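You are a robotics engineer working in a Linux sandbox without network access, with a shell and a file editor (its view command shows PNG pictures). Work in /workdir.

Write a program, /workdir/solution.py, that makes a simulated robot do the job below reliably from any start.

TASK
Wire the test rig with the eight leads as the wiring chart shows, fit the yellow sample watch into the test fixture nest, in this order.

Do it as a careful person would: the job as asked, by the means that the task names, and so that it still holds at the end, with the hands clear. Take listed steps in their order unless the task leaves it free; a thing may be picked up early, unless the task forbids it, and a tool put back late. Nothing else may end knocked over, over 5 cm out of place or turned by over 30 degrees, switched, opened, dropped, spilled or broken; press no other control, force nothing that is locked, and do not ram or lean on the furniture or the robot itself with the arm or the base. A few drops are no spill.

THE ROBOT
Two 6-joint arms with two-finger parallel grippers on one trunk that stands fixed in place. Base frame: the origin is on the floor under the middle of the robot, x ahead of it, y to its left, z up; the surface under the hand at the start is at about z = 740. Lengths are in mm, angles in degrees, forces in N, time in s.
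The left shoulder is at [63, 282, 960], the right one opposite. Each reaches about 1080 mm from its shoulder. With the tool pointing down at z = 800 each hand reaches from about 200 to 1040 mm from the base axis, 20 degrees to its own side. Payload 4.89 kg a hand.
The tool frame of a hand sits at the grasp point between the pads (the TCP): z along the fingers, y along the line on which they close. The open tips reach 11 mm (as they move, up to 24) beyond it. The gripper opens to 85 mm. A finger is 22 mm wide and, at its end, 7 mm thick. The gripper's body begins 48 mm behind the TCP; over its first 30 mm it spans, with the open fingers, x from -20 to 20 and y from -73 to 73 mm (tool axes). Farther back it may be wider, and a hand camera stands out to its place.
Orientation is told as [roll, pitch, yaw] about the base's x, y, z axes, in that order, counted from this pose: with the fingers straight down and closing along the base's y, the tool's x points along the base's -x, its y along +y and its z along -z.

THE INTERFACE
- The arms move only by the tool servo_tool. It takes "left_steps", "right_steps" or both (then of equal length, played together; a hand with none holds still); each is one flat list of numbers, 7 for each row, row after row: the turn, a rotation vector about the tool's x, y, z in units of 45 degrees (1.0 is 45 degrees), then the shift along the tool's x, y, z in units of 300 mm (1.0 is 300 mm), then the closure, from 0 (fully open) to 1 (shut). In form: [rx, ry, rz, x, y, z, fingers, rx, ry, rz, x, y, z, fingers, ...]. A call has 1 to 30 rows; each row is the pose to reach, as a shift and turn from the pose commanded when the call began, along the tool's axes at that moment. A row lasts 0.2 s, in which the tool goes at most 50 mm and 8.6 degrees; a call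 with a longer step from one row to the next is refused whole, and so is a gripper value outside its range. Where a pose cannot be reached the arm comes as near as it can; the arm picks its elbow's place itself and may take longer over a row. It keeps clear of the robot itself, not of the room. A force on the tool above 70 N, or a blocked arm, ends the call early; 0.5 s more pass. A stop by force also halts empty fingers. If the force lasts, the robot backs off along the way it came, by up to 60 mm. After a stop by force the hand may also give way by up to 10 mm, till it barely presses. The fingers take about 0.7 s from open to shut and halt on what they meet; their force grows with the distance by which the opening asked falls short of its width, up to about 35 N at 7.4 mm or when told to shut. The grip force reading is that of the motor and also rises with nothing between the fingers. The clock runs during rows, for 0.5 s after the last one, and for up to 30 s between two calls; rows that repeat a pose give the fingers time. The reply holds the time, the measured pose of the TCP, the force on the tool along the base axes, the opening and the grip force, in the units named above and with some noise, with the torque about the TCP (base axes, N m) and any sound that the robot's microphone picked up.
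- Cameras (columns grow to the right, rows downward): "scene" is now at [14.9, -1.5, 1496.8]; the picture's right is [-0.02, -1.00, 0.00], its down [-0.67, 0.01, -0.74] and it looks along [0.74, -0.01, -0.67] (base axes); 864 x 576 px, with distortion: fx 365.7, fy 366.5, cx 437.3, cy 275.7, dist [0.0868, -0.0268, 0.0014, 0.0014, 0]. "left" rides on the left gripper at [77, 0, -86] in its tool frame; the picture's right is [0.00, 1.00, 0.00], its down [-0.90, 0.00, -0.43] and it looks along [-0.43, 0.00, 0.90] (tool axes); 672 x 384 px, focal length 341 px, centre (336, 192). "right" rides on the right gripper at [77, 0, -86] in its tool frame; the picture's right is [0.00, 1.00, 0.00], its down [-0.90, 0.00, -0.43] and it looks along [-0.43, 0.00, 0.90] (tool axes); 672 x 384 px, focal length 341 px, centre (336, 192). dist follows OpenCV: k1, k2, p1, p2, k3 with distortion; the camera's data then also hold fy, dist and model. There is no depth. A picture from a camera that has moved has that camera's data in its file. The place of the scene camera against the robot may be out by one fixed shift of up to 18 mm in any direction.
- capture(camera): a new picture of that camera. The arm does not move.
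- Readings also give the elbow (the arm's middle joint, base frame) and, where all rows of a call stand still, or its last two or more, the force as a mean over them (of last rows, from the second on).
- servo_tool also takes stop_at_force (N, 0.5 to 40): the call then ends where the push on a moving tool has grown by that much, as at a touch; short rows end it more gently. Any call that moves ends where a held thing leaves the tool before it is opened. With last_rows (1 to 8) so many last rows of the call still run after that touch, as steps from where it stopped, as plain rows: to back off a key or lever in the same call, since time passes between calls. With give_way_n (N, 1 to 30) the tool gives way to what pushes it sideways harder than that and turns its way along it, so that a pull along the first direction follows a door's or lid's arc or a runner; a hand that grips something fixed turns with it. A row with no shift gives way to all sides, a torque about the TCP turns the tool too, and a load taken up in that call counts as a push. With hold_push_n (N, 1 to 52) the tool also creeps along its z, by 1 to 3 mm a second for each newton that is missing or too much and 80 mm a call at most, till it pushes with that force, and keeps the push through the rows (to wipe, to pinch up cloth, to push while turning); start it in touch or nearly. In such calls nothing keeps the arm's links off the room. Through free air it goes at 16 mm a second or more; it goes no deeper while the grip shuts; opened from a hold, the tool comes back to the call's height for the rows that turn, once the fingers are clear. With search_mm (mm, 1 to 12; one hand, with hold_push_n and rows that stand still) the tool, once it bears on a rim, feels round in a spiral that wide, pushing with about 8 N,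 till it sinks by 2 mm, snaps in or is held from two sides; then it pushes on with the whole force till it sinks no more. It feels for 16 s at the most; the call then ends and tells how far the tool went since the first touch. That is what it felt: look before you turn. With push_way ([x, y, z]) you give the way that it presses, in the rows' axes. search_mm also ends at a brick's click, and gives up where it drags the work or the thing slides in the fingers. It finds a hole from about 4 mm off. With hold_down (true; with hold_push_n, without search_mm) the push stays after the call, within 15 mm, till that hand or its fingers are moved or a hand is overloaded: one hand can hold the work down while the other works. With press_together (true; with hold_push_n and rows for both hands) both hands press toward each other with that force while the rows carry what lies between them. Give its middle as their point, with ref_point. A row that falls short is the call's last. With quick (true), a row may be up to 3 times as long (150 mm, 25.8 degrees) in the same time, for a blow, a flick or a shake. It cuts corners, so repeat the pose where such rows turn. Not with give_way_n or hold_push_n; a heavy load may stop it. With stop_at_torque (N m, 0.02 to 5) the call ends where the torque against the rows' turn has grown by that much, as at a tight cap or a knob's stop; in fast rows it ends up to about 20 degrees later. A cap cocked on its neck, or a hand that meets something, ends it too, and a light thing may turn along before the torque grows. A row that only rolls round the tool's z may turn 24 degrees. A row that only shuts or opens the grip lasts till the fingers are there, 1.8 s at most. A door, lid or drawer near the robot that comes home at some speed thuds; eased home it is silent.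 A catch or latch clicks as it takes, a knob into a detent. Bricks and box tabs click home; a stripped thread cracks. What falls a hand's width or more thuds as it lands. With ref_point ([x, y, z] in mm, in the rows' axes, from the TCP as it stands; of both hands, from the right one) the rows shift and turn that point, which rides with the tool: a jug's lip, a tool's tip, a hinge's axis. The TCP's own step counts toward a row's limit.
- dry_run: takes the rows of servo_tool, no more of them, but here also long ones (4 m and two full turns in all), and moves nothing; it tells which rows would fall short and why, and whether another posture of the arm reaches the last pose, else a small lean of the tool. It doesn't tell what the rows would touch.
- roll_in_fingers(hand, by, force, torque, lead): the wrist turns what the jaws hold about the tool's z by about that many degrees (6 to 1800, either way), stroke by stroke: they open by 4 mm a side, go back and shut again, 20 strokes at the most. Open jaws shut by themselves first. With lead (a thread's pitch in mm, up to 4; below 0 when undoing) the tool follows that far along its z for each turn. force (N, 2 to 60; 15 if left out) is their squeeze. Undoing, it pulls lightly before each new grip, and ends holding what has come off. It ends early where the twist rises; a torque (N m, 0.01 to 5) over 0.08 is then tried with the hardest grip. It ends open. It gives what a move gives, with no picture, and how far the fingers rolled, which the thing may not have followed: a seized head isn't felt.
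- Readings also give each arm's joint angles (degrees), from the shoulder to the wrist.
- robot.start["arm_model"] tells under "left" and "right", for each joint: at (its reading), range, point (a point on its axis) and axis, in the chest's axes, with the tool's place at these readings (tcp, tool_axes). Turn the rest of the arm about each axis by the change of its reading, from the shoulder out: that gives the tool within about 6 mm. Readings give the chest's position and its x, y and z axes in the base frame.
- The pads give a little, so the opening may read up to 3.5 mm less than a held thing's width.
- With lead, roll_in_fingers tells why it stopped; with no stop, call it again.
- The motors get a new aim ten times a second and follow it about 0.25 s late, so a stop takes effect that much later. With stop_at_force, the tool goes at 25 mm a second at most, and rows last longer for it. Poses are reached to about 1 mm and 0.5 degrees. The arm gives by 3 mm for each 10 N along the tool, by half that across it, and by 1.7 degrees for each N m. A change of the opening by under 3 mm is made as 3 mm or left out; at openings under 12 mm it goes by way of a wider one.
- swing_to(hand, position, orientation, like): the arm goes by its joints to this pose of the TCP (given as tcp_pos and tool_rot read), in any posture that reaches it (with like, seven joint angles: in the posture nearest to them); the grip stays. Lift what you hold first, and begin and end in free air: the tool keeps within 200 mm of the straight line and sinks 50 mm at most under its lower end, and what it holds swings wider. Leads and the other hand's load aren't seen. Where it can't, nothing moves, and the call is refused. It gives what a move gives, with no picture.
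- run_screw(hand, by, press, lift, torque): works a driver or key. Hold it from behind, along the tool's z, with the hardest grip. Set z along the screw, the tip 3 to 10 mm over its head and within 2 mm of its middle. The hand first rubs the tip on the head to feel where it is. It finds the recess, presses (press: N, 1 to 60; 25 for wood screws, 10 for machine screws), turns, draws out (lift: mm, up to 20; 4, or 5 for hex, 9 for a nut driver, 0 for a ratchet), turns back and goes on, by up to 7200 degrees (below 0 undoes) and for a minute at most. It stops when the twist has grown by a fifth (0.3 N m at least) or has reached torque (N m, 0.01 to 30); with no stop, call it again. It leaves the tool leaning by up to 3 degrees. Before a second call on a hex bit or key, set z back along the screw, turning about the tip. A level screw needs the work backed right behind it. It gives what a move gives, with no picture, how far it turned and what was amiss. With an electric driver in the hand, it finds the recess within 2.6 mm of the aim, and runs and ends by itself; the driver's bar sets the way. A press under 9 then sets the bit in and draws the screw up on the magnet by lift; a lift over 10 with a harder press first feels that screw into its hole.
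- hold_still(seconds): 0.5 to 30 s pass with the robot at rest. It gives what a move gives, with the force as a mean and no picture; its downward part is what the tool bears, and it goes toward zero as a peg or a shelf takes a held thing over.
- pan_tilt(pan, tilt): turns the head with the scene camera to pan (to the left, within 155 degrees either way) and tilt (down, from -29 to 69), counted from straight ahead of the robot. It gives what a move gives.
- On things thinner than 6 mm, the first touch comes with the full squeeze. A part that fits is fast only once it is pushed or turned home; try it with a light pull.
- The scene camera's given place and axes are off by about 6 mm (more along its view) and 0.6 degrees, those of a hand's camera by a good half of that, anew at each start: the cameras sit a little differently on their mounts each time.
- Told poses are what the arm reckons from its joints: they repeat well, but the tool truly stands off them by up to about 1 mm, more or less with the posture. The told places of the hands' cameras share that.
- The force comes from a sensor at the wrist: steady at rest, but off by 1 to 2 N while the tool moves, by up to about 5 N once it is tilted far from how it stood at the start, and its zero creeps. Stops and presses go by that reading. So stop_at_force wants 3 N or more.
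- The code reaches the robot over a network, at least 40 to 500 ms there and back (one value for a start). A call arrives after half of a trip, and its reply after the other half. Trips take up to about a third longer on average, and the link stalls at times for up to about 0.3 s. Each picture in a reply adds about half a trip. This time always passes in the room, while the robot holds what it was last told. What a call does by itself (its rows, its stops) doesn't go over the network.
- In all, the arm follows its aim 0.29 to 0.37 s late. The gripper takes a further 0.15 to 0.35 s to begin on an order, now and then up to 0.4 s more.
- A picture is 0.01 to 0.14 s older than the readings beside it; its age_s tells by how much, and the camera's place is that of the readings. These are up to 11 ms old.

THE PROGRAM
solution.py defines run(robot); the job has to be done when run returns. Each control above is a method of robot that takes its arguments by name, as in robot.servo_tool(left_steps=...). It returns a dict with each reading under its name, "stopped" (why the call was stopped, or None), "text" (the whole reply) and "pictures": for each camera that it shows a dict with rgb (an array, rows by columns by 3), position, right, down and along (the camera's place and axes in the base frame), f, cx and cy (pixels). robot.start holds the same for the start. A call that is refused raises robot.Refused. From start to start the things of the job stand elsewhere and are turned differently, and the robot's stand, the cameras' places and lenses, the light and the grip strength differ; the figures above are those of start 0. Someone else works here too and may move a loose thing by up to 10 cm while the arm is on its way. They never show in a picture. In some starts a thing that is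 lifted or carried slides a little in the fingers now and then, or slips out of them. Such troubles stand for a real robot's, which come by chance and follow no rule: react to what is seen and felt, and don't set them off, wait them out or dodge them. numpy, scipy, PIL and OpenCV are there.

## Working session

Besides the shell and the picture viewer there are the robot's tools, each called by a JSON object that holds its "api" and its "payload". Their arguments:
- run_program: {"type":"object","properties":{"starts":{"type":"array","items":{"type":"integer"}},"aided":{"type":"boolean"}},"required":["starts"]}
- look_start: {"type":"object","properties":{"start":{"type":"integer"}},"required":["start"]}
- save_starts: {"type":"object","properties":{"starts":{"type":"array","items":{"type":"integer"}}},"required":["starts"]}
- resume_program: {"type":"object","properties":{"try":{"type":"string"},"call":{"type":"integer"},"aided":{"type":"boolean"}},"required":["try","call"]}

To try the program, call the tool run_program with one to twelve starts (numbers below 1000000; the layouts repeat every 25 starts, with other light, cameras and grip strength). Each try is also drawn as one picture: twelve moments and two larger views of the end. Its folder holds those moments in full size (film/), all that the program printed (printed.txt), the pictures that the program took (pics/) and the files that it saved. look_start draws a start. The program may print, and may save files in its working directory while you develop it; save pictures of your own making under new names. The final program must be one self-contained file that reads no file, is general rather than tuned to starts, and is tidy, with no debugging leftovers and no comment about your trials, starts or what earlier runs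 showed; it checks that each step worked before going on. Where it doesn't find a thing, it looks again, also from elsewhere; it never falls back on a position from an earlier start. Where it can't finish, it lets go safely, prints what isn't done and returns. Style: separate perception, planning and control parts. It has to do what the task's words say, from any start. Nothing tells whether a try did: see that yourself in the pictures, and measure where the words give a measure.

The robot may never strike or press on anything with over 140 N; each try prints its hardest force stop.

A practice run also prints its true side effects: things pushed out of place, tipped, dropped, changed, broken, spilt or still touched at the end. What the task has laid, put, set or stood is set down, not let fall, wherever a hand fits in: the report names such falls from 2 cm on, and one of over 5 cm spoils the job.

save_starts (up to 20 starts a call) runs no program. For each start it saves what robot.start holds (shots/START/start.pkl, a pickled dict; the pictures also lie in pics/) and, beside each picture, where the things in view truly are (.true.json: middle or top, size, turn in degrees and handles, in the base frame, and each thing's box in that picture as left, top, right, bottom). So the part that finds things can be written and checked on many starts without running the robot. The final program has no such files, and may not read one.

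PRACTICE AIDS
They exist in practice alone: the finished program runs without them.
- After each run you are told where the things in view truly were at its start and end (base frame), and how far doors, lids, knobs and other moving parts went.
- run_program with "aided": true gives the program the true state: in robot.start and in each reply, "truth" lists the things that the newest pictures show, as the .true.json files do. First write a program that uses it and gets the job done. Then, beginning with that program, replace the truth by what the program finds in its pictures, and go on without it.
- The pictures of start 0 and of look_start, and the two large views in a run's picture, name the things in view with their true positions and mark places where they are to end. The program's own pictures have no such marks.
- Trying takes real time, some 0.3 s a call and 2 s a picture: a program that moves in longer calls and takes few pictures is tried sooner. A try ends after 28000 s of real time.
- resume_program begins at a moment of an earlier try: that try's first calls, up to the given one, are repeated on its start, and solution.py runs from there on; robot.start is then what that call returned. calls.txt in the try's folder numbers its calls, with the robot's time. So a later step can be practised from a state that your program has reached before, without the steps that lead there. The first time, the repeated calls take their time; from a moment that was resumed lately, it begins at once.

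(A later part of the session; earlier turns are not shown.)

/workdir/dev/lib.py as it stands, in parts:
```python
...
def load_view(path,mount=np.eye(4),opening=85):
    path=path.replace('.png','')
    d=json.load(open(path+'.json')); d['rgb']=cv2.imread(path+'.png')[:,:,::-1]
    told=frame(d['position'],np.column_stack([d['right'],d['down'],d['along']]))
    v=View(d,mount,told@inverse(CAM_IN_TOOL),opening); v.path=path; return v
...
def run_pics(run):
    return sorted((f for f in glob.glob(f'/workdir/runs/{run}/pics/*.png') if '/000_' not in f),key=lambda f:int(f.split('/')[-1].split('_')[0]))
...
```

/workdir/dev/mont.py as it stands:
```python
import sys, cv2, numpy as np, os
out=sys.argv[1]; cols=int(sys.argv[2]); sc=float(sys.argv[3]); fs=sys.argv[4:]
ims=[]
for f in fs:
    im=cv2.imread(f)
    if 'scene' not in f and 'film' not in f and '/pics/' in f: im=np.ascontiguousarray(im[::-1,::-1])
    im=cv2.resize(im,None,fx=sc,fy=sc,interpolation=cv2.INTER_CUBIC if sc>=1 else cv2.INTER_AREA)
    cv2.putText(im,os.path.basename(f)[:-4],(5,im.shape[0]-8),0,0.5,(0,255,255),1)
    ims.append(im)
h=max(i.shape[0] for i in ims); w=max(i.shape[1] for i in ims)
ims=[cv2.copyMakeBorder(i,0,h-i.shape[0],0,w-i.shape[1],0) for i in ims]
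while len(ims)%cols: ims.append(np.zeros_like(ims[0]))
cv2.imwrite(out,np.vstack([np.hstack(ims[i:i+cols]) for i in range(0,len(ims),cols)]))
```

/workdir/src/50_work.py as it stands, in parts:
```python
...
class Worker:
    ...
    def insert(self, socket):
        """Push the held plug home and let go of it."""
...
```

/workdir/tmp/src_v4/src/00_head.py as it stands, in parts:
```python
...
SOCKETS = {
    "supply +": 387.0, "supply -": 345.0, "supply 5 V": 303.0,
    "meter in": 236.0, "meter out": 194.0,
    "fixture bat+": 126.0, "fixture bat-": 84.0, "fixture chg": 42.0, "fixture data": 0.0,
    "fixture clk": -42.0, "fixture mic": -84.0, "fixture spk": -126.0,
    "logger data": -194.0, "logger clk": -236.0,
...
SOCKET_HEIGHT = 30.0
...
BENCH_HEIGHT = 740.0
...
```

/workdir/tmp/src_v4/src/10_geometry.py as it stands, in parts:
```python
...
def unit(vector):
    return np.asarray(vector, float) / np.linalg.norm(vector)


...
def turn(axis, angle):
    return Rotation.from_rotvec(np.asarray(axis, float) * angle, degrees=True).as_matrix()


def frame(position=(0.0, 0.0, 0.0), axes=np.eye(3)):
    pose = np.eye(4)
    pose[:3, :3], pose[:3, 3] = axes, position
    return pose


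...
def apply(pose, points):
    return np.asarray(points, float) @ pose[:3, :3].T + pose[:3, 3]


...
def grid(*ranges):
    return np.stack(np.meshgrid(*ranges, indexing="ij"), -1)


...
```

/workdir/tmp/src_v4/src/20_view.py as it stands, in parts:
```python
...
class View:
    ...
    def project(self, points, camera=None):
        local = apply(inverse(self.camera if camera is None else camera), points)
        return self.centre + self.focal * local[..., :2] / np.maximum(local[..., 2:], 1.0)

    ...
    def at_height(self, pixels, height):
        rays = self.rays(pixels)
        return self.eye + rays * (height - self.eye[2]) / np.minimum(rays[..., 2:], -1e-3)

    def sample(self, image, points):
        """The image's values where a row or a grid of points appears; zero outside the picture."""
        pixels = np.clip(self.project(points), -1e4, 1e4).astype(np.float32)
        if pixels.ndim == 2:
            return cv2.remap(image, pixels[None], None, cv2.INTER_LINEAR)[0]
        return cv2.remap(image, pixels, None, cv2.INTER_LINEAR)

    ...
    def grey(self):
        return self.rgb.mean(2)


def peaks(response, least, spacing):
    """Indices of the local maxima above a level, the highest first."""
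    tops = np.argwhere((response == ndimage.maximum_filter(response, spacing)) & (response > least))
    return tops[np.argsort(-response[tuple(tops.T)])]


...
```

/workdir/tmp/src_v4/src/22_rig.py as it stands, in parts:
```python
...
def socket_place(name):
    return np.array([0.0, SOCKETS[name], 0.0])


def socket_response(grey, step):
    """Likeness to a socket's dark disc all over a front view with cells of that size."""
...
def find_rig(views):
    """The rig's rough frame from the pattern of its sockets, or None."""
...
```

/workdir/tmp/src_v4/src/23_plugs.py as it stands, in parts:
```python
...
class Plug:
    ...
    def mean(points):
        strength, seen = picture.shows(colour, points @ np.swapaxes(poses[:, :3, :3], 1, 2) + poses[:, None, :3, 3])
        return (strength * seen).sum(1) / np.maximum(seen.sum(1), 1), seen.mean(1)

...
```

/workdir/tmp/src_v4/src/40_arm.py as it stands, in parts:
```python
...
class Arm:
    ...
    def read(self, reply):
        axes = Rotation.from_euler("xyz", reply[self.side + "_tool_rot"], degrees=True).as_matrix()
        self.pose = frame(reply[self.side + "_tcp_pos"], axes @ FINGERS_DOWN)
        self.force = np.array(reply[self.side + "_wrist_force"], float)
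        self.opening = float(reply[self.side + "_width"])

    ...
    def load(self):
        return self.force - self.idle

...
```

```bash
cd /workdir && cat runs/053_start8026/printed.txt | head -40; ls runs/053_start8026/pics | head -60; cat src/22_rig.py; cat src/60_job.py
```

```text
Stopped: the right camera could not be matched to the sockets
Not done: supply +; meter in; supply -; fixture bat-; supply 5 V; fixture chg; meter out; fixture bat+; logger data; fixture data; logger clk; fixture clk; tester out; fixture mic; tester in; fixture spk; its nest
000_left.json
000_left.png
000_right.json
000_right.png
000_scene.json
000_scene.png
004_right.json
004_right.png
006_right.json
006_right.png
009_right.json
009_right.png
011_right.json
011_right.png
014_right.json
014_right.png
016_right.json
016_right.png
019_right.json
019_right.png
021_right.json
021_right.png
024_right.json
024_right.png
026_right.json
026_right.png
029_right.json
029_right.png
031_right.json
031_right.png
034_right.json
034_right.png
036_right.json
036_right.png
039_right.json
039_right.png
041_right.json
041_right.png
044_right.json
044_right.png
046_right.json
046_right.png
049_right.json
049_right.png
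051_right.json
051_right.png
054_right.json
054_right.png

# ---------------------------------------------------------------------------
# Perception: the rig
# ---------------------------------------------------------------------------

def socket_place(name):
    return np.array([0.0, SOCKETS[name], 0.0])


def socket_response(grey, step):
    """Likeness to a socket's dark disc all over a front view with cells of that size."""
    reach = int(11.5 / step)
    span = np.arange(-reach, reach + 1) * step
    disc = np.clip(np.linalg.norm(grid(span, span), axis=-1) - SOCKET_RADIUS + 0.5, 0, 1)
    response = cv2.matchTemplate(grey, disc.astype(np.float32), cv2.TM_CCOEFF_NORMED)
    return np.pad(response, reach, constant_values=-1)


def find_rig(views):
    """The rig's rough frame from the pattern of its sockets, or None."""
    height = BENCH_HEIGHT + SOCKET_HEIGHT
    spots = []
    for view in views:
        grey, found = view.grey(), []
        for distance in np.arange(760.0, 1060.0, 20.0):
            points = grid([distance], view.eye[1] + np.arange(-450.0, 450.0), height + np.arange(-26.0, 27.0))[0]
            response = socket_response(view.sample(grey, points), 1.0)
            response[ndimage.minimum_filter(view.sample(view.clear, points), 15) < 0.5] = 0
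            for cell in map(tuple, peaks(response, 0.72, 15)):
                found.append((*view.at_height(view.project(points[cell]), height)[:2], response[cell]))
        spots += found
    if len(spots) < 8:
        return None
    spots = np.array(spots)
    offsets = np.array(list(SOCKETS.values()))
    best = (0.0, None)
    for angle in np.arange(-15.0, 15.1, 1.0):
        local = spots[:, :2] @ turn(Z, angle)[:2, :2]
        origins = np.unique(np.round((local[:, None] - np.outer(offsets, [0, 1])).reshape(-1, 2) / 4), axis=0) * 4
        votes = np.zeros(len(origins))
        for offset in offsets:
            misses = ((origins[:, None] + [0, offset] - local) ** 2 / [12.0 ** 2, 8.0 ** 2]).sum(-1)
            votes += (np.exp(-misses) * spots[:, 2] ** 3).max(1)
        if votes.max() > best[0]:
            best = (votes.max(), frame(turn(Z, angle) @ [*origins[votes.argmax()], height], turn(Z, angle)))
    return best[1] if best[0] > 3.5 else None


def see_socket(view, rig, name, leeway, likeness=0.82):
    """The pixel of an empty socket's middle near its expected place, or None."""
    step = 0.4
    span = np.arange(-12.0 - leeway, 12.0 + leeway, step)
    points = apply(rig, socket_place(name) + grid([0.0], span, span)[0])
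    facing = unit(apply(rig, socket_place(name)) - view.eye) @ rig[:3, 0]
    if facing < 0.3 or view.sample(view.clear, points).mean() < 0.8:
        return None
    response = socket_response(view.sample(view.grey(), points), step)
    cell = fine_peak(np.where(response > -1, response, -1)[28:-28, 28:-28])
    if cell is None or response.max() < likeness:
        return None
    return view.project(apply(rig, socket_place(name) + [0.0, *(span[28] + cell * step)]))


def calibrate(views, rig):
    """Fit the rig's frame and the camera's mount to the sockets in one hand's views.

    Returns the two frames, or None where too few sockets agree.
    """
    unknown = np.zeros(12)
    spread = np.array([6.0, 6.0, 8.0, 0.7, 0.7, 0.7, 50.0, 50.0, 50.0, 0.3, 0.001, 5.0])
    for leeway in (12.0, 4.0):
        sightings = []
        for view in views:
            view.remount(small_frame(unknown[:6]))
            seen = {name: see_socket(view, rig @ small_frame(unknown[6:]), name, leeway) for name in SOCKETS}
            names = [name for name in seen if seen[name] is not None]
            if names:
                sightings.append((view, np.array([socket_place(n) for n in names]), np.array([seen[n] for n in names])))
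        if len(sightings) < 4:
            return None

        def misses(values):
            mount, placed = small_frame(values[:6]), rig @ small_frame(values[6:])
            return np.concatenate([(view.project(apply(placed, places), view.told @ mount) - pixels).ravel()
                                   for view, places, pixels in sightings])

        unknown = least_squares(lambda values: np.concatenate([misses(values) / 0.4, values / spread]),
                                unknown, loss="soft_l1").x
    if np.sum(np.abs(misses(unknown)) < 1.0) < 36:
        return None
    return rig @ small_frame(unknown[6:]), small_frame(unknown[:6])



# ---------------------------------------------------------------------------
# The job
# ---------------------------------------------------------------------------

class Job:
    """Decides what to do next from what has been seen, till all is done or nothing is left to try."""

    STEPS = 70
    FAILURES = 8
    RESEATS = 2
    WATCH_SHIFTS = 4
    WATCH_STEPS = 9
    RIG_VIEWS = ((660.0, 130.0, 1000.0), (600.0, 300.0, 1000.0), (700.0, 220.0, 960.0))

    def __init__(self, robot):
        self.robot = robot
        self.arms = {side: Arm(robot, side) for side in ("left", "right")}
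        self.bench = Bench()
        self.workers = {}
        self.active = None
        self.failures, self.stalls, self.reseats = Counter(), Counter(), Counter()
        self.shifts_left = self.WATCH_SHIFTS
        self.nested = False

    def park(self, side):
        arm = self.arms[side]
        arm.cross_to(frame([520.0, arm.outward * 430.0, 1000.0], FINGERS_DOWN), FULL_OPENING)

    def use(self, side):
        """Give the bench to one arm."""
        if self.active != side:
            self.park("left" if side == "right" else "right")
            self.active = side
        return self.workers.get(side)

    @staticmethod
    def side_of(place):
        return "left" if place[1] > 0 else "right"

    def locate_rig(self):
        rig = find_rig([View(self.robot.start["pictures"][side], np.eye(4), arm.pose, arm.opening)
                        for side, arm in self.arms.items()])
        for x, y, z in self.RIG_VIEWS:
            if rig is None:
                for arm in self.arms.values():
                    arm.cross_to(frame([x, y * arm.outward, z], FINGERS_DOWN), FULL_OPENING)
                rig = find_rig([arm.look() for arm in self.arms.values()])
        if rig is None:
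            raise Trouble("the rig was not found")
        return rig

    def prepare(self):
        rig = self.locate_rig()
        for side in ("right", "left"):
            self.use(side)
            self.workers[side] = Worker(self.arms[side], rig, self.bench)
            self.survey(side)

    def survey(self, side, again=0):
        worker = self.use(side)
        self.bench.update(worker.survey(again), worker.rig)
        log_cover(self.bench)
        log("survey", side, " ".join(f"{p.colour[:3]}({p.place[0]:.0f},{p.place[1]:.0f},{p.heading:.0f})" for p in self.bench.loose), "gaps", {k: round(v, 1) for k, v in self.bench.gaps.items() if v > 1}, len(self.bench.gaps))

    def survey_all(self, again=0):
        for side in sorted(self.arms, key=lambda side: side != self.active):
            self.survey(side, again)

    def attempt(self, thing, side, work):
        """Let an arm work on the watch or on the lead of a colour; tell whether that went without trouble."""
        worker = self.use(side)
        try:
            work(worker)
        except Trouble as trouble:
            log("TROUBLE", trouble)
            self.failures[thing] += 1
            worker.let_go()
            return False
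        return True

    def work_at(self, socket, work):
        """Let the nearer arm work on the plug in a socket, and look at the result."""
        side = self.side_of(apply(self.workers["left"].rig, socket_place(socket)))
        self.attempt(LEAD_OF[socket], side, lambda worker: work(worker, socket))
        self.survey(side)

    def unfinished(self):
        return [colour for colour in CHART if self.bench.open_sockets(colour) and self.failures[colour] < self.FAILURES]

    def make_way(self):
        """Stand the watch aside if it is in the way of the wiring; tell whether it was."""
        watch = self.bench.watch
        if watch is None or not self.shifts_left or not bars_wiring(self.workers["left"].rig, watch, self.unfinished()):
            return False
        self.shifts_left -= 1
        side = self.side_of(watch[:3, 3])
        log("ASIDE", watch[:3, 3])
        self.attempt("watch", side, Worker.stand_watch_aside)
        self.survey(side)
        return True

    def reseat_next(self):
        """Push a plug that stands out in again; tell whether there was one."""
        for socket in self.bench.short_sockets():
            if self.reseats[socket] < self.RESEATS:
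                self.reseats[socket] += 1
                log("RESEAT", socket)
                self.work_at(socket, Worker.reseat)
                return True
        return False

    def rework_next(self, stalls):
        """Draw out a begun lead whose second plug has been missed so often; tell whether there was one."""
        for colour in self.unfinished():
            plugged = [socket for socket in CHART[colour] if socket in self.bench.gaps]
            if plugged and self.stalls[colour] >= stalls:
                self.stalls[colour] = 0
                self.failures[colour] += 1
                log("REWORK", plugged[0])
                self.work_at(plugged[0], Worker.rework)
                return True
        return False

    def plug_next(self):
        """Take the next loose plug to its socket, or its lead out of the way; tell whether there was one."""
        bench = self.bench
        rooms = {side: worker.room for side, worker in self.workers.items()}
        errand = next_errand(bench, rooms, self.active, self.unfinished())
        if errand is None:
            return False
        plug, socket, colour = errand.plug, errand.socket, errand.plug.colour
        log("PLUG", colour, plug.place, round(plug.heading), "->", socket, errand.side, round(errand.cost, 1))
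        begun = len(bench.open_sockets(colour)) == 1
        choosy = self.failures[colour] < (4 if begun else 2)
        went_well = self.attempt(colour, errand.side, lambda worker: worker.run_errand(plug, socket, choosy))
        if not went_well or socket in bench.open_sockets(colour):
            grasp = self.workers[errand.side].grasp
            bench.setbacks.append((plug, grasp and grasp.along))
            self.stalls[colour] += begun
        bench.forget_plug(plug)
        self.survey(errand.side)
        return True

    def wire(self):
        looks = 0
        for _ in range(self.STEPS):
            if (self.make_way() or self.reseat_next() or self.rework_next(stalls=2) or self.plug_next()
                    or looks >= 2 and self.rework_next(stalls=0)):
                looks = 0
            elif looks == len(Worker.SURVEYS) or looks and self.bench.wired():
                break
            else:
                self.survey_all(looks)
                looks += 1

    def fit_watch(self):
        bench, misses = self.bench, 0
        for _ in range(self.WATCH_STEPS):
            if bench.watch is None:
                self.survey_all(misses)
            expected = self.workers["left"].rig @ NESTED if bench.watch is None else bench.watch
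            worker = self.use(self.side_of(expected[:3, 3]))
            bench.watch = worker.examine_watch(expected, misses)
            if bench.watch is None:
                misses += 1
                continue
            self.nested = is_nested(worker.rig, bench.watch)
            if self.nested:
                return
            try:
                bench.watch = worker.move_watch(bench.watch)
            except Trouble as trouble:
                log("TROUBLE", trouble)
                worker.let_go()

    def finish(self):
        if self.active in self.workers:
            self.workers[self.active].let_go()
        if self.active:
            self.park(self.active)

    def undone(self):
        things = [f"the {colour} lead is not home in {socket}" for socket, colour in LEAD_OF.items()
                  if self.bench.gaps.get(socket, np.inf) > HOME_GAP]
        return things + ["the watch is not in its nest"] * (not self.nested)


def run(robot):
    job = Job(robot)
    try:
        job.prepare()
        job.wire()
        if job.bench.wired():
            job.fit_watch()
    except Trouble as trouble:
        print("Stopped:", trouble)
    try:
        job.finish()
    except Trouble as trouble:
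        print("The hand could not be put away:", trouble)
    undone = job.undone()
    undone = [text.split(" in ")[-1] for text in undone]  # log
    print("Not done: " + "; ".join(undone) if undone else "All eight leads are wired and the watch is in its nest.")
```

```bash
cd /workdir && cat src/00_head.py src/20_view.py; cat dev/pic.py; cat dev/lib.py
```

```text
"""Wire the test rig as its chart shows, then fit the sample watch into the nest.

The parts are: what is known of the things, geometry, perception, planning,
control and the job itself. Lengths are in mm, angles in degrees, forces in N.
"""
import itertools
from collections import Counter
from contextlib import suppress
from dataclasses import dataclass, replace
from functools import lru_cache

import cv2
import numpy as np
from scipy import ndimage
from scipy.optimize import least_squares
from scipy.spatial.transform import Rotation

# ---------------------------------------------------------------------------
# What is known of the things
# ---------------------------------------------------------------------------

CHART = {
    "red": ("supply +", "meter in"),
    "black": ("supply -", "fixture bat-"),
    "yellow": ("supply 5 V", "fixture chg"),
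    "orange": ("meter out", "fixture bat+"),
    "blue": ("logger data", "fixture data"),
    "white": ("logger clk", "fixture clk"),
    "green": ("tester out", "fixture mic"),
    "purple": ("tester in", "fixture spk"),
}
LEAD_OF = {socket: colour for colour, sockets in CHART.items() for socket in sockets}

# The rig's frame sits in its middle socket: x into the boxes, y to the left, z up.
SOCKETS = {
    "supply +": 387.0, "supply -": 345.0, "supply 5 V": 303.0,
    "meter in": 236.0, "meter out": 194.0,
    "fixture bat+": 126.0, "fixture bat-": 84.0, "fixture chg": 42.0, "fixture data": 0.0,
    "fixture clk": -42.0, "fixture mic": -84.0, "fixture spk": -126.0,
    "logger data": -194.0, "logger clk": -236.0,
    "tester out": -303.0, "tester in": -345.0,
}
SOCKET_HEIGHT = 30.0
SOCKET_RADIUS = 8.0
BOXES = (  # right side, left side and top
    (275.0, 415.0, 71.0), (168.0, 262.0, 56.0), (-151.0, 151.0, 41.0),
    (-262.0, -168.0, 56.0), (-371.0, -277.0, 56.0),
)
BOX_DEPTH = 110.0
CHART_STAND = 125.0
NEST = np.array([33.0, 0.0, 40.0])
BENCH_HEIGHT = 740.0
BENCH_FRONT = -284.0
BENCH_HALF = 700.0

# A plug's frame sits in the middle of its body, with x toward the pin.
PLUG_RADIUS = 7.0
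PLUG_HALF = 14.0
SLEEVE = 10.0
PIN = {colour: 10.0 if colour in ("red", "black", "yellow", "orange") else 14.0 for colour in CHART}
HOME_GAP = 1.8
CORD_RADIUS = 2.0
CORD_LENGTH = 330.0
HANG_OFFSET = 65.0  # a lead hangs this far behind the plug by which it is held,
LEAD_HANG = 352.0  # and this far down
PAYING_OUT = (  # a lead's way from where its plug lands, and the heights at which the cord stays slack
    (-25.0, 0.0, 30.0, 100.0, 180.0, 260.0, 330.0), (365.0, 340.0, 310.0, 275.0, 220.0, 147.0, 70.0))
LAID_LENGTH = 340.0  # from plug to plug when it lies loosely straight

# The watch is fixed on a black base; its frame sits in the middle of the glass.
WATCH_CASE = np.array([39.0, 32.5, 0.0])
WATCH_BASE = np.array([47.0, 40.0, 18.0])
WATCH_HEIGHT = 28.5
WATCH_RIM = 2.7
WATCH_CORNER = 7.0

FULL_OPENING = 85.0
LOOK_OPENING = 45.0
WATCH_OPENING = 49.0
FINGER_HALF = 11.0
LIFT = 55.0
STRIDE, CREEP = 45.0, 2.0  # how far the tool goes in one row
CAMERA_PLACE = np.array([77.0, 0.0, -86.0])


# ---------------------------------------------------------------------------
# Perception: pictures
# ---------------------------------------------------------------------------

class View:
    """A picture of a hand camera with the camera's corrected place."""

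    def __init__(self, picture, mount, tool, opening):
        self.rgb = np.ascontiguousarray(picture["rgb"]).astype(np.float32)
        self.focal = float(picture["f"])
        self.centre = np.array([picture["cx"], picture["cy"]], float)
        axes = np.column_stack([picture["right"], picture["down"], picture["along"]])
        self.told = frame(picture["position"], Rotation.from_matrix(axes).as_matrix())
        self.tool, self.opening = tool, opening
        self.remount(mount)

    def remount(self, mount):
        self.camera = self.told @ mount
        self.eye = self.camera[:3, 3]
        hidden = np.zeros(self.rgb.shape[:2], np.uint8)
        for piece in hand_pieces(self.opening)[:4]:
            corners = np.round(self.project(apply(self.tool, piece))).astype(np.int32)
            cv2.fillConvexPoly(hidden, cv2.convexHull(corners), 1)
        self.clear = 1.0 - cv2.dilate(hidden, np.ones((9, 9), np.uint8)).astype(np.float32)

    def project(self, points, camera=None):
        local = apply(inverse(self.camera if camera is None else camera), points)
        return self.centre + self.focal * local[..., :2] / np.maximum(local[..., 2:], 1.0)

    def rays(self, pixels):
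        flat = (np.asarray(pixels, float) - self.centre) / self.focal
        return np.concatenate([flat, np.ones_like(flat[..., :1])], -1) @ self.camera[:3, :3].T

    def at_height(self, pixels, height):
        rays = self.rays(pixels)
        return self.eye + rays * (height - self.eye[2]) / np.minimum(rays[..., 2:], -1e-3)

    def sample(self, image, points):
        """The image's values where a row or a grid of points appears; zero outside the picture."""
        pixels = np.clip(self.project(points), -1e4, 1e4).astype(np.float32)
        if pixels.ndim == 2:
            return cv2.remap(image, pixels[None], None, cv2.INTER_LINEAR)[0]
        return cv2.remap(image, pixels, None, cv2.INTER_LINEAR)

    def sees(self, points):
        return self.sample(self.clear, points) > 0.5

    def grey(self):
        return self.rgb.mean(2)


def peaks(response, least, spacing):
    """Indices of the local maxima above a level, the highest first."""
    tops = np.argwhere((response == ndimage.maximum_filter(response, spacing)) & (response > least))
    return tops[np.argsort(-response[tuple(tops.T)])]


def fine_peak(response):
    """The highest point of a map to a fraction of a cell, or None where it lies on the rim."""
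    row, column = np.unravel_index(np.argmax(response), response.shape)
    if not (0 < row < response.shape[0] - 1 and 0 < column < response.shape[1] - 1):
        return None
    lines = (response[row - 1:row + 2, column], response[row, column - 1:column + 2])
    return np.array([row, column]) + [(a - c) / (2 * (a - 2 * b + c) - 1e-9) for a, b, c in lines]

import sys,glob,subprocess
# pic.py run_start cols scale n1 n2 ... (n = index among the program's own pictures, from 1)
fs=sorted((f for f in glob.glob(f'/workdir/runs/{sys.argv[1]}/pics/*.png') if '/000_' not in f),key=lambda f:int(f.split('/')[-1].split('_')[0]))
subprocess.run(['python3','/workdir/dev/mont.py','/workdir/tmp/m.png',sys.argv[2],sys.argv[3]]+[fs[int(n)-1] for n in sys.argv[4:]])
import sys, json, glob, os, pickle, time
import numpy as np, cv2
np.set_printoptions(suppress=True, precision=2, linewidth=200)
exec(''.join(open(f).read() for f in sorted(glob.glob('/workdir/src/[0-9]*.py'))))
CAM_IN_TOOL=frame(CAMERA_PLACE,np.column_stack([[0,1,0],[-0.9028,0,-0.4301],[-0.4301,0,0.9028]]))
def load_view(path,mount=np.eye(4),opening=85):
    path=path.replace('.png','')
    d=json.load(open(path+'.json')); d['rgb']=cv2.imread(path+'.png')[:,:,::-1]
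    told=frame(d['position'],np.column_stack([d['right'],d['down'],d['along']]))
    v=View(d,mount,told@inverse(CAM_IN_TOOL),opening); v.path=path; return v
def save(path,rgb,scale=1):
    im=np.clip(rgb,0,255).astype(np.uint8)
    if im.ndim==3: im=im[:,:,::-1]
    if scale!=1: im=cv2.resize(im,None,fx=scale,fy=scale,interpolation=cv2.INTER_CUBIC if scale>1 else cv2.INTER_AREA)
    cv2.imwrite(path,im)
def tile(ims,cols):
    ims=[i if i.ndim==3 else np.dstack([i]*3) for i in ims]
    h=max(i.shape[0] for i in ims); w=max(i.shape[1] for i in ims)
    ims=[np.pad(i,((0,h-i.shape[0]),(0,w-i.shape[1]),(0,0))) for i in ims]
    while len(ims)%cols: ims.append(ims[0]*0)
    return np.vstack([np.hstack(ims[i:i+cols]) for i in range(0,len(ims),cols)])
STARTS=[1,2,3,4,5,6,7,8,9,10,11,25]
def load_start(s,run='007'):
    d=f'/workdir/runs/{run}_start{s}'
    log=pickle.load(open(glob.glob(d+'/**/log.pkl',recursive=True)[0],'rb'))
    out={'truth':log['truth']}
    for side in ('left','right'):
        rig,mount=log[side]
        fs=sorted(glob.glob(f'{d}/pics/*_{side}.png'))
        V=[load_view(f,mount) for f in fs]
        out[side]=dict(rig=rig,mount=mount,start=V[0],cal=V[1:8],over=V[8:11],close=V[11:])
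    return out
def true_plugs(D):
    out=[]
    for t in D['truth']:
        c=t['name'].split()[0]; h=t['yaw']-90
        out.append(Plug(c,frame(np.array(t['centre'])-(2 if PIN[c]>10 else 0)*(turn(Z,h)@X),turn(Z,h)),1))
    return out
def run_pics(run):
    return sorted((f for f in glob.glob(f'/workdir/runs/{run}/pics/*.png') if '/000_' not in f),key=lambda f:int(f.split('/')[-1].split('_')[0]))
def run_picture(run,n,opening=None):
    f=run_pics(run)[n-1]; side='left' if f.endswith('left.png') else 'right'
    rig,mount=np.load(f'/workdir/runs/{run}/{side}_cal.npy')
    if opening is None and not os.path.exists(f"/workdir/runs/{run}/log.txt"): opening=85
    if opening is None:
        opening=float([l for l in open(f'/workdir/runs/{run}/log.txt') if l.split()[1]=='pic'][n-1].split()[-1])
    return Colours(load_view(f,mount,opening),rig),rig
def first_bench(run):
    b=Bench()
    for ns in (range(8,13),range(20,25)):
        P=[run_picture(run,n) for n in ns]; b.update([p for p,_ in P],P[0][1])
    return b,P[0][1]
def top_view(run,ns,scale=1.0,ys=(500,-500),xs=(10,-280)):
    best=None
    for n in ns:
        p,rig=run_picture(run,n)
        cells=apply(rig,grid(np.arange(xs[0],xs[1],-1/scale),np.arange(ys[0],ys[1],-1/scale),[2-SOCKET_HEIGHT])[:,:,0])
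        d=np.where(p.view.sees(cells),np.linalg.norm(cells-p.view.eye,axis=-1),np.inf); im=p.view.sample(p.view.rgb,cells)
        if best is None: best,out=d,im
        else: out[d<best]=im[d<best]; best=np.minimum(best,d)
    return out
```

```bash
cd /workdir && sed -n 1,125p src/50_work.py; python3 dev/mont.py tmp/m.png 3 0.7 runs/053_start8026/pics/000_left.png runs/053_start8026/pics/000_right.png runs/053_start8026/pics/0{04,06,09,11,14,16,19}_right.png
```

```text
# ---------------------------------------------------------------------------
# Control: handling plugs and the watch
# ---------------------------------------------------------------------------

@dataclass
class Held:
    """What the fingers hold, with its pose in the tool frame; a plug has a colour, the watch a picture as gripped."""
    name: str
    pose: np.ndarray
    width: float
    colour: str = None
    picture: Colours = None
    step: float = STRIDE


class Worker:
    """A calibrated arm and the things that it can do on the bench."""

    CALIBRATION = (  # place in the rig's frame, heading, lean and bank of the left hand
        (-100, 280, 70, 0, 35, 0), (-110, 160, 90, -40, 50, -20), (-60, 130, 110, -30, 50, 25),
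        (-80, 140, 70, -60, 0, 25), (-80, 160, 60, 0, 0, -25), (-80, 120, 90, 60, 0, 0), (-110, 120, 90, 50, 50, 0),
    )
    SURVEY_LINE = (0.0, 130.0, 260.0, 390.0, 520.0)
    SURVEYS = ((-188.0, 0.0), (-240.0, 65.0), (-140.0, -65.0))
    POKES = ((0.0, 0.0), (0.0, 1.8), (0.0, -1.8), (1.6, 0.0), (-1.6, 0.0), (0.0, 3.6), (0.0, -3.6))
    ROCKS = (0.0, 0.0, 3.0, 6.0, 0.0, -3.0, -6.0, 0.0)
    WATCH_VIEWS = (  # headings and leans to choose from for each of two looks
        ((0.0, -25.0, 25.0), (0.0, 10.0, 20.0, 30.0)), ((40.0, 25.0, -40.0, 0.0), (30.0, 40.0, 50.0)))
    NEST_TRIES = ((0.0, 0.0), (2.0, 0.0), (-2.0, 0.0), (0.0, 1.5), (0.0, -1.5), (4.0, 0.0), (-4.0, 0.0))

    def __init__(self, arm, rig, bench):
        self.arm, self.bench = arm, bench
        self.rig, arm.mount = self.calibrated(rig)
        self.room = Room(arm.reach, self.rig, bench)
        self.held, self.grasp = None, None
        np.save(arm.side + "_cal.npy", np.array([self.rig, arm.mount]))  # log

    def calibrated(self, rig):
        """The rig's frame and the camera's mount, from looks at the sockets."""
        arm, views = self.arm, []
        for aside in (0.0, 60.0, -40.0):
            for x, y, z, heading, lean, bank in self.CALIBRATION:
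                axes = tool_axes(heading * arm.outward, lean, bank * arm.outward)
                arm.move(rig @ frame([x, (y + aside) * arm.outward, z], axes), opening=FULL_OPENING)
                views.append(arm.look())
            fitted = calibrate(views, rig)
            if fitted is not None:
                return fitted
        raise Trouble(f"the {arm.side} camera could not be matched to the sockets")

    def picture(self):
        return Colours(self.arm.look(), self.rig)

    def survey(self, again):
        """Pictures of this arm's half of the bench and of the rig's front; from other places when looking again."""
        ahead, aside = self.SURVEYS[again % len(self.SURVEYS)]
        poses = [self.rig @ frame([ahead, (y + aside) * self.arm.outward, 165.0], FINGERS_DOWN)
                 for y in self.SURVEY_LINE]
        poses = [pose for pose in poses if self.arm.reach.allows(pose)]
        if abs(poses[-1][1, 3] - self.arm.aim[1, 3]) < abs(poses[0][1, 3] - self.arm.aim[1, 3]):
            poses.reverse()
        pictures = []
        for pose in poses:
            self.arm.cross_to(pose, FULL_OPENING)
            pictures.append(self.picture())
        return pictures

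    def rise(self, opening):
        """Open the fingers, draw them off along their length and go up, shedding a cord that clings to them."""
        arm = self.arm
        arm.move(opening=opening)
        self.held = None
        low = arm.aim
        for roll in (0.0, 40.0, -40.0):
            clear = arm.reach.nearest(low, low @ frame(-32.0 * Z, turn(Z, roll)))
            if not arm.move(clear, arm.raised(clear), step=25.0, guard=10.0):
                return
            arm.move(low @ frame(-8.0 * Z), step=25.0, guard=20.0, loaded=True)
        raise Trouble(f"the {arm.side} hand is caught in a cord")

    # Plugs

    def examine(self, plug, socket):
        """Look at a plug from right above, from other sides if need be; return it as now seen, with the picture."""
        asides = [0.0, 70.0, -70.0, 180.0]
        for _ in range(len(asides)):
            grasp = plan_grasp(self.room, plug, socket)
            first = plug.heading + (grasp.twist if grasp else 0.0) + asides[0]
            headings = (first, first + 12.0, first - 12.0, first + 180.0, 0.0)
            pose = next(self.room.viewpoints(plug.place, headings, (0.0, 12.0, 25.0), 165.0, 11.0), None)
            if pose is None:
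                raise Trouble(f"there is no view of the {plug.colour} plug")
            self.arm.cross_to(pose, LOOK_OPENING)
            picture = self.picture()
            found = (find_plugs(picture, self.rig, plug.colour, plug.place, 30.0)
                     or find_plugs(picture, self.rig, plug.colour, plug.place, 130.0))
            if not found:
                asides.pop(0)
                continue
            seen = min(found, key=lambda other: np.linalg.norm(other.place - plug.place))
            log(" seen", seen.place, round(seen.heading), round(seen.likeness, 2), "moved", seen.place - plug.place)
            if np.linalg.norm(seen.place - plug.place) < 22.0 and abs(wrap(seen.heading - plug.heading)) < 40.0:
                return seen, picture
            plug = seen
        raise Trouble(f"the {plug.colour} plug is not where it was")

    def take(self, plug, grasp, first_picture):
        """Grip and lift a plug; slowly where a wired cord may come along and go taut."""
        arm = self.arm
        hover = shifted(grasp.tool(plug.pose), 40.0 * Z)
        arm.travel(shifted(hover, max(arm.aim[2, 3] - hover[2, 3], 0.0) * Z), hover, opening=grasp.opening, pause=1)
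        fitted = refit_plug([first_picture, self.picture()], plug)
        if fitted is None:
            raise Trouble(f"the {plug.colour} plug has moved")
        bench_height = self.room.bench_height(fitted.place)
        height = fitted.place[2] - PLUG_RADIUS - bench_height
        flat = height < 1.8 and abs(fitted.pose[2, 0]) < 0.07
        log(" fit", fitted.place - plug.place, "height", round(height, 1), "pitch", round(np.degrees(fitted.pose[2, 0]), 1), round(fitted.likeness, 2))
        pose = frame(fitted.place - height * Z, turn(Z, fitted.heading)) if flat else fitted.pose
        tool = grasp.tool(pose)
        if not arm.reach.allows(tool, 3.0):
            raise Trouble(f"the {plug.colour} plug lies out of reach")
        arm.settle(shifted(tool, 18.0 * Z))
```

View /workdir/tmp/m.png

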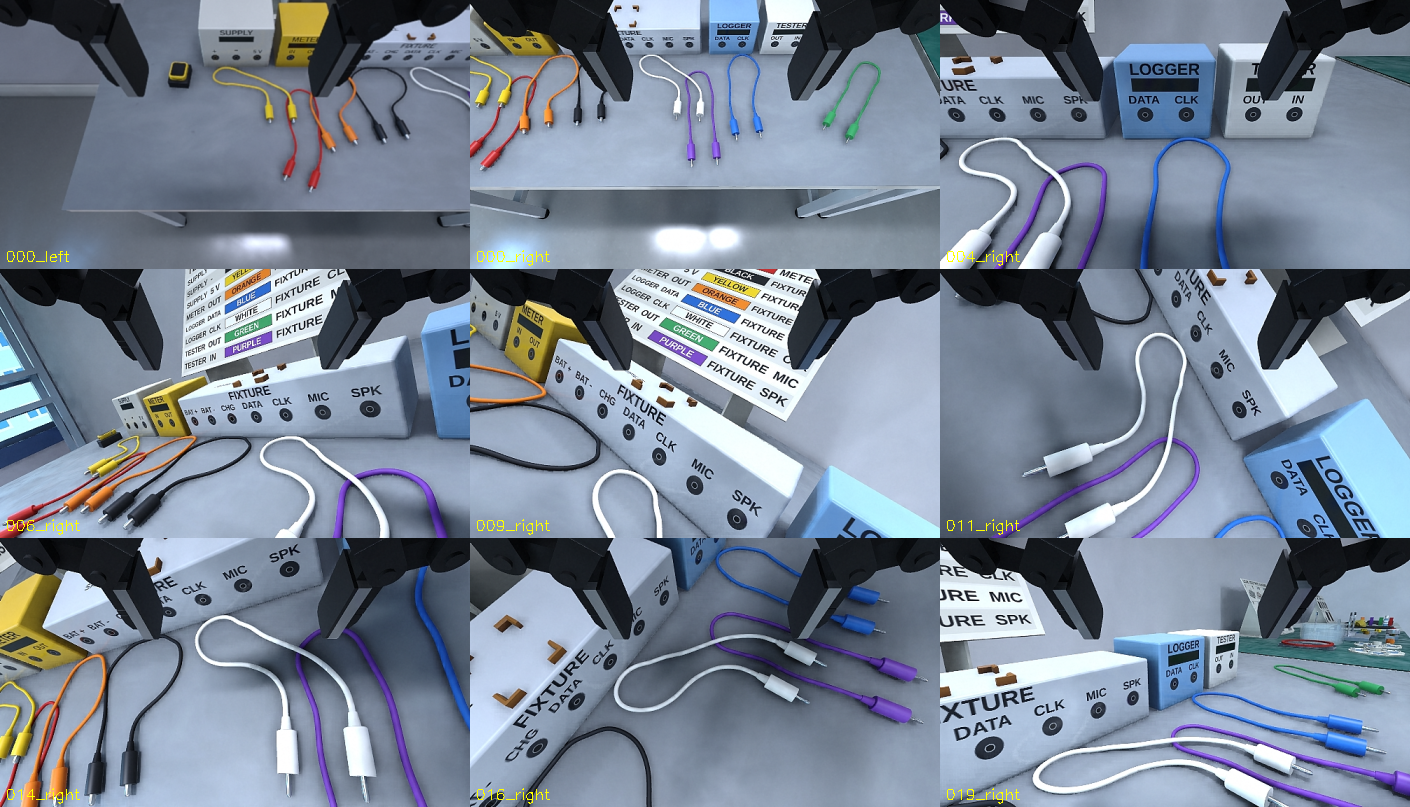

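```bash
cd /workdir && cat > dev/t_cal2.py <<'EOF'
import sys; sys.path.insert(0,'dev')
from lib import *
run=sys.argv[1]
d=f'runs/{run}/pics/'
rig=find_rig([load_view(d+'000_left'),load_view(d+'000_right')]); print(rig)
fs=[f for f in run_pics(run) if 'right' in f][:7]
for f in fs:
    v=load_view(f); out=[]
    for name in SOCKETS:
        step=.4; leeway=12
        span = np.arange(-12.0 - leeway, 12.0 + leeway, step)
        points = apply(rig, socket_place(name) + grid([0.0], span, span)[0])
        facing = unit(apply(rig, socket_place(name)) - v.eye) @ rig[:3, 0]
        if facing < 0.3 or v.sample(v.clear, points).mean() < 0.8: continue
        r=socket_response(v.sample(v.grey(), points), step)
        out.append(round(float(r.max()),2))
    print(f[-14:],out)
EOF
python3 dev/t_cal2.py 053_start8026; python3 dev/t_cal2.py 053_start8033; grep -n "see_socket\|socket_response" src/*.py; python3 - <<'EOF'
import cv2,numpy as np
a=cv2.imread('/workdir/runs/053_start8026/pics/004_right.png')[130:200,0:400]
import glob
f=sorted(glob.glob('/workdir/runs/053_start8033/pics/0*_right.png'))[1]
b=cv2.imread(f)[130:200,0:400]
cv2.imwrite('/workdir/tmp/m.png',cv2.resize(np.vstack([a,b]),None,fx=3.5,fy=3.5,interpolation=cv2.INTER_NEAREST))
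EOF
```

```text
[[  1.   0.   0. 896.]
 [  0.   1.   0. 136.]
 [  0.   0.   1. 770.]
 [  0.   0.   0.   1.]]
/004_right.png [0.61, 0.34, 0.94, 0.68, 0.93, 0.94]
/006_right.png [0.34, 0.3, 0.91, 0.88, 0.61, 0.91, 0.5, 0.52, 0.24, 0.44, 0.8, 0.93, 0.53]
/009_right.png [0.9, 0.75, 0.69, 0.59, 0.88, 0.89, 0.51, 0.34, 0.78]
/011_right.png [0.18, 0.33, 0.69, 0.77, 0.89]
/014_right.png [0.57, 0.94, 0.49, 0.37, 0.94, 0.95]
/016_right.png [0.78, 0.91, 0.96, 0.9, 0.74, 0.95]
/019_right.png [0.49, 0.69, 0.96, 0.95, 0.71, 0.96]
[[  1.   -0.    0.  904.4]
 [  0.    1.    0.  -12.2]
 [  0.    0.    1.  770. ]
 [  0.    0.    0.    1. ]]
/004_right.png [0.95, 0.95, 0.93, 0.92, 0.94, 0.93]
/006_right.png [0.92, 0.93, 0.94, 0.95, 0.95, 0.96, 0.96, 0.97, 0.96, 0.96, 0.96, 0.95, 0.91]
/008_right.png [0.97, 0.97, 0.97, 0.96, 0.96, 0.95, 0.94, 0.93, 0.92]
/011_right.png [0.81, 0.95, 0.94, 0.9, 0.89]
/013_right.png [0.95, 0.97, 0.97, 0.96, 0.95, 0.95]
/016_right.png [0.95, 0.94, 0.94, 0.94, 0.91, 0.54]
/018_right.png [0.92, 0.93, 0.91, 0.89, 0.17, 0.16]
src/22_rig.py:10:def socket_response(grey, step):
src/22_rig.py:27:            response = socket_response(view.sample(grey, points), 1.0)
src/22_rig.py:49:def see_socket(view, rig, name, leeway, likeness=0.82):
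src/22_rig.py:57:    response = socket_response(view.sample(view.grey(), points), step)
src/22_rig.py:75:            seen = {name: see_socket(view, rig @ small_frame(unknown[6:]), name, leeway) for name in SOCKETS}
src/25_bench.py:115:            if any(see_socket(picture.view, rig, socket, 3.0) is not None for picture in near):
```

View /workdir/tmp/m.png

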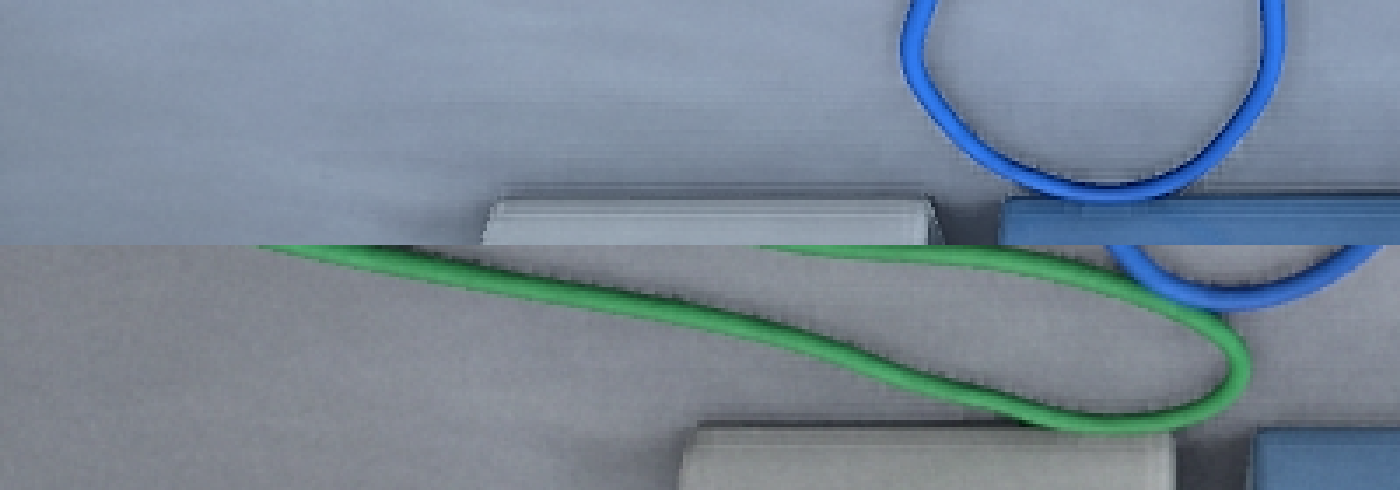

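```bash
cd /workdir && cat > dev/t_rig.py <<'EOF'
import sys; sys.path.insert(0,'dev')
from lib import *
def spots_of(views,least=0.72):
    height = BENCH_HEIGHT + SOCKET_HEIGHT
    out=[]
    for view in views:
        grey, found = view.grey(), []
        for distance in np.arange(760.0, 1060.0, 20.0):
            points = grid([distance], view.eye[1] + np.arange(-450.0, 450.0), height + np.arange(-26.0, 27.0))[0]
            response = socket_response(view.sample(grey, points), 1.0)
            response[ndimage.minimum_filter(view.sample(view.clear, points), 15) < 0.5] = 0
            for cell in map(tuple, peaks(response, least, 15)):
                found.append((*view.at_height(view.project(points[cell]), height)[:2], response[cell]))
        out.append(np.array(sorted(found,key=lambda s:s[1])))
    return out
if __name__=='__main__':
    d='runs/053_start8026/pics/'
    for s in spots_of([load_view(d+'000_left'),load_view(d+'000_right')]):
        print(' '.join('(%.0f,%.0f,%.2f)'%tuple(r) for r in s))
    t=json.load(open(glob.glob('shots/8026/pics/*scene.true.json')[0]))
    t=t if isinstance(t,list) else t['things']
    print([(x['name'],x.get('centre')) for x in t if 'plug' not in x['name'] and 'lead' not in x['name']])
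EOF
python3 dev/t_rig.py; ls shots | wc -l; ls shots/8026/pics
```

```text
(896,12,0.94) (894,15,0.83) (950,29,0.79) (950,30,0.79) (896,54,0.94) (894,57,0.82) (896,95,0.94) (894,97,0.82) (896,136,0.94) (894,138,0.83) (928,321,0.73) (896,328,0.94) (894,328,0.80) (895,393,0.95) (894,394,0.84) (945,406,0.73) (945,406,0.73) (894,434,0.84) (895,434,0.95) (945,462,0.73) (944,463,0.72) (895,476,0.95) (894,476,0.84)
(891,-222,0.95) (891,-221,0.92) (890,-155,0.93) (891,-155,0.96) (891,-114,0.96) (890,-114,0.95) (890,-48,0.95) (890,-48,0.94) (890,-8,0.94) (890,-7,0.92) (889,33,0.93) (890,33,0.95) (1000,73,0.77) (1000,73,0.77) (1000,73,0.77) (890,74,0.95) (889,74,0.94) (888,260,0.92) (889,261,0.96) (888,300,0.95) (889,301,0.95) (888,365,0.96)
[]
105
000_left.json
000_left.png
000_left.true.json
000_right.json
000_right.png
000_right.true.json
000_scene.json
000_scene.png
000_scene.true.json
```

```bash
cd /workdir && cp -r src tmp/src_v5a && python3 - <<'EOF'
p='src/22_rig.py'; s=open(p).read()
a=s.index('def find_rig'); b=s.index('def see_socket')
s=s[:a]+'''def socket_spots(view):
    """Rows of x, y and likeness for all that looks like a socket in a view."""
    height, grey, spots = BENCH_HEIGHT + SOCKET_HEIGHT, view.grey(), []
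    for distance in np.arange(760.0, 1060.0, 20.0):
        points = grid([distance], view.eye[1] + np.arange(-450.0, 450.0), height + np.arange(-26.0, 27.0))[0]
        response = socket_response(view.sample(grey, points), 1.0)
        response[ndimage.minimum_filter(view.sample(view.clear, points), 15) < 0.5] = 0
        for cell in map(tuple, peaks(response, 0.72, 15)):
            spots.append((*view.at_height(view.project(points[cell]), height)[:2], response[cell]))
    return np.array(sorted(spots, key=lambda spot: -spot[2])[:50])


def find_rig(views):
    """The rig's rough frame from the pattern of its sockets, or None. Each view votes by itself."""
    sightings = [spots for spots in map(socket_spots, views) if len(spots)]
    if not sightings:
        return None
    offsets = np.outer(list(SOCKETS.values()), [0, 1])
    best = (3.5, None)
    for angle in np.arange(-15.0, 15.1, 1.0):
        axes = turn(Z, angle)
        ahead, aside = np.arange(740.0, 1080.0, 4.0), np.arange(-500.0, 500.0, 4.0)
        votes = np.zeros((len(ahead), len(aside)))
        for spots in sightings:
            local = spots[:, :2] @ axes[:2, :2]
            along = np.abs(local[:, 1, None, None] - aside[:, None] - offsets[:, 1]).min(-1)
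            votes += (np.exp(-((ahead[:, None] - local[:, 0]) / 14.0) ** 2) * spots[:, 2] ** 3) @ np.exp(-(along / 14.0) ** 2)
        if votes.max() > best[0]:
            row, column = np.unravel_index(votes.argmax(), votes.shape)
            best = (votes.max(), frame(axes @ [ahead[row], aside[column], BENCH_HEIGHT + SOCKET_HEIGHT], axes))
    return best[1]


'''+s[b:]
open('tmp/new_rig.py','w').write(s)
EOF
cat > dev/mk_spots.py <<'EOF'
import sys; sys.path.insert(0,'dev')
from lib import *
from t_rig import spots_of
cv2.setNumThreads(1)
out={}
runs=sorted(d for d in glob.glob('runs/*_start*') if os.path.exists(d+'/pics/000_left.png'))
seen=set(); truth={}
for d in runs[::-1]:
    s=int(d.split('start')[1]); run=d.split('/')[1]
    if os.path.exists(d+'/right_cal.npy') and os.path.exists(d+'/left_cal.npy') and int(run[:3])>=20: truth.setdefault(s%25,np.load(d+'/right_cal.npy')[0])
    if s in seen: continue
    fs=run_pics(run)
    if len(fs)<21 or not all('right' in f for f in fs[:7]): continue
    seen.add(s)
    e=dict(run=run,start=spots_of([load_view(d+'/pics/000_left'),load_view(d+'/pics/000_right')]))
    for side in ('left','right'):
        f7=[f for f in fs if side in f][:7]
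        if len(f7)==7: e[side]=spots_of([load_view(f) for f in f7])
    out[s]=e
for d in glob.glob('shots/*'):
    s=int(d.split('/')[1])
    if s not in out: out[s]=dict(run=d,start=spots_of([load_view(d+'/pics/000_left'),load_view(d+'/pics/000_right')]))
pickle.dump((out,truth),open('tmp/spots.pkl','wb'))
print(len(out),{k:truth[k][:2,3].round() for k in sorted(truth)})
EOF
time python3 dev/mk_spots.py
```

```text
170 {0: array([900.,  35.]), 1: array([900.,  85.]), 2: array([900., -15.]), 3: array([900., -65.]), 4: array([900., -15.]), 5: array([901., -16.]), 6: array([ 900., -116.]), 7: array([900., -65.]), 8: array([900., -15.]), 9: array([900., -15.]), 10: array([901., -66.]), 11: array([901., -15.]), 12: array([900.,  34.]), 13: array([900.,  35.]), 14: array([900., -15.]), 15: array([900., -14.]), 16: array([900., -65.]), 17: array([900., -15.]), 18: array([900., -14.]), 19: array([900., -15.]), 20: array([899., -15.]), 21: array([899.,  35.]), 22: array([ 900., -115.]), 23: array([900., -16.]), 24: array([900., -15.])}
real	3m36.880s
user	3m32.288s
sys	0m3.311s
```

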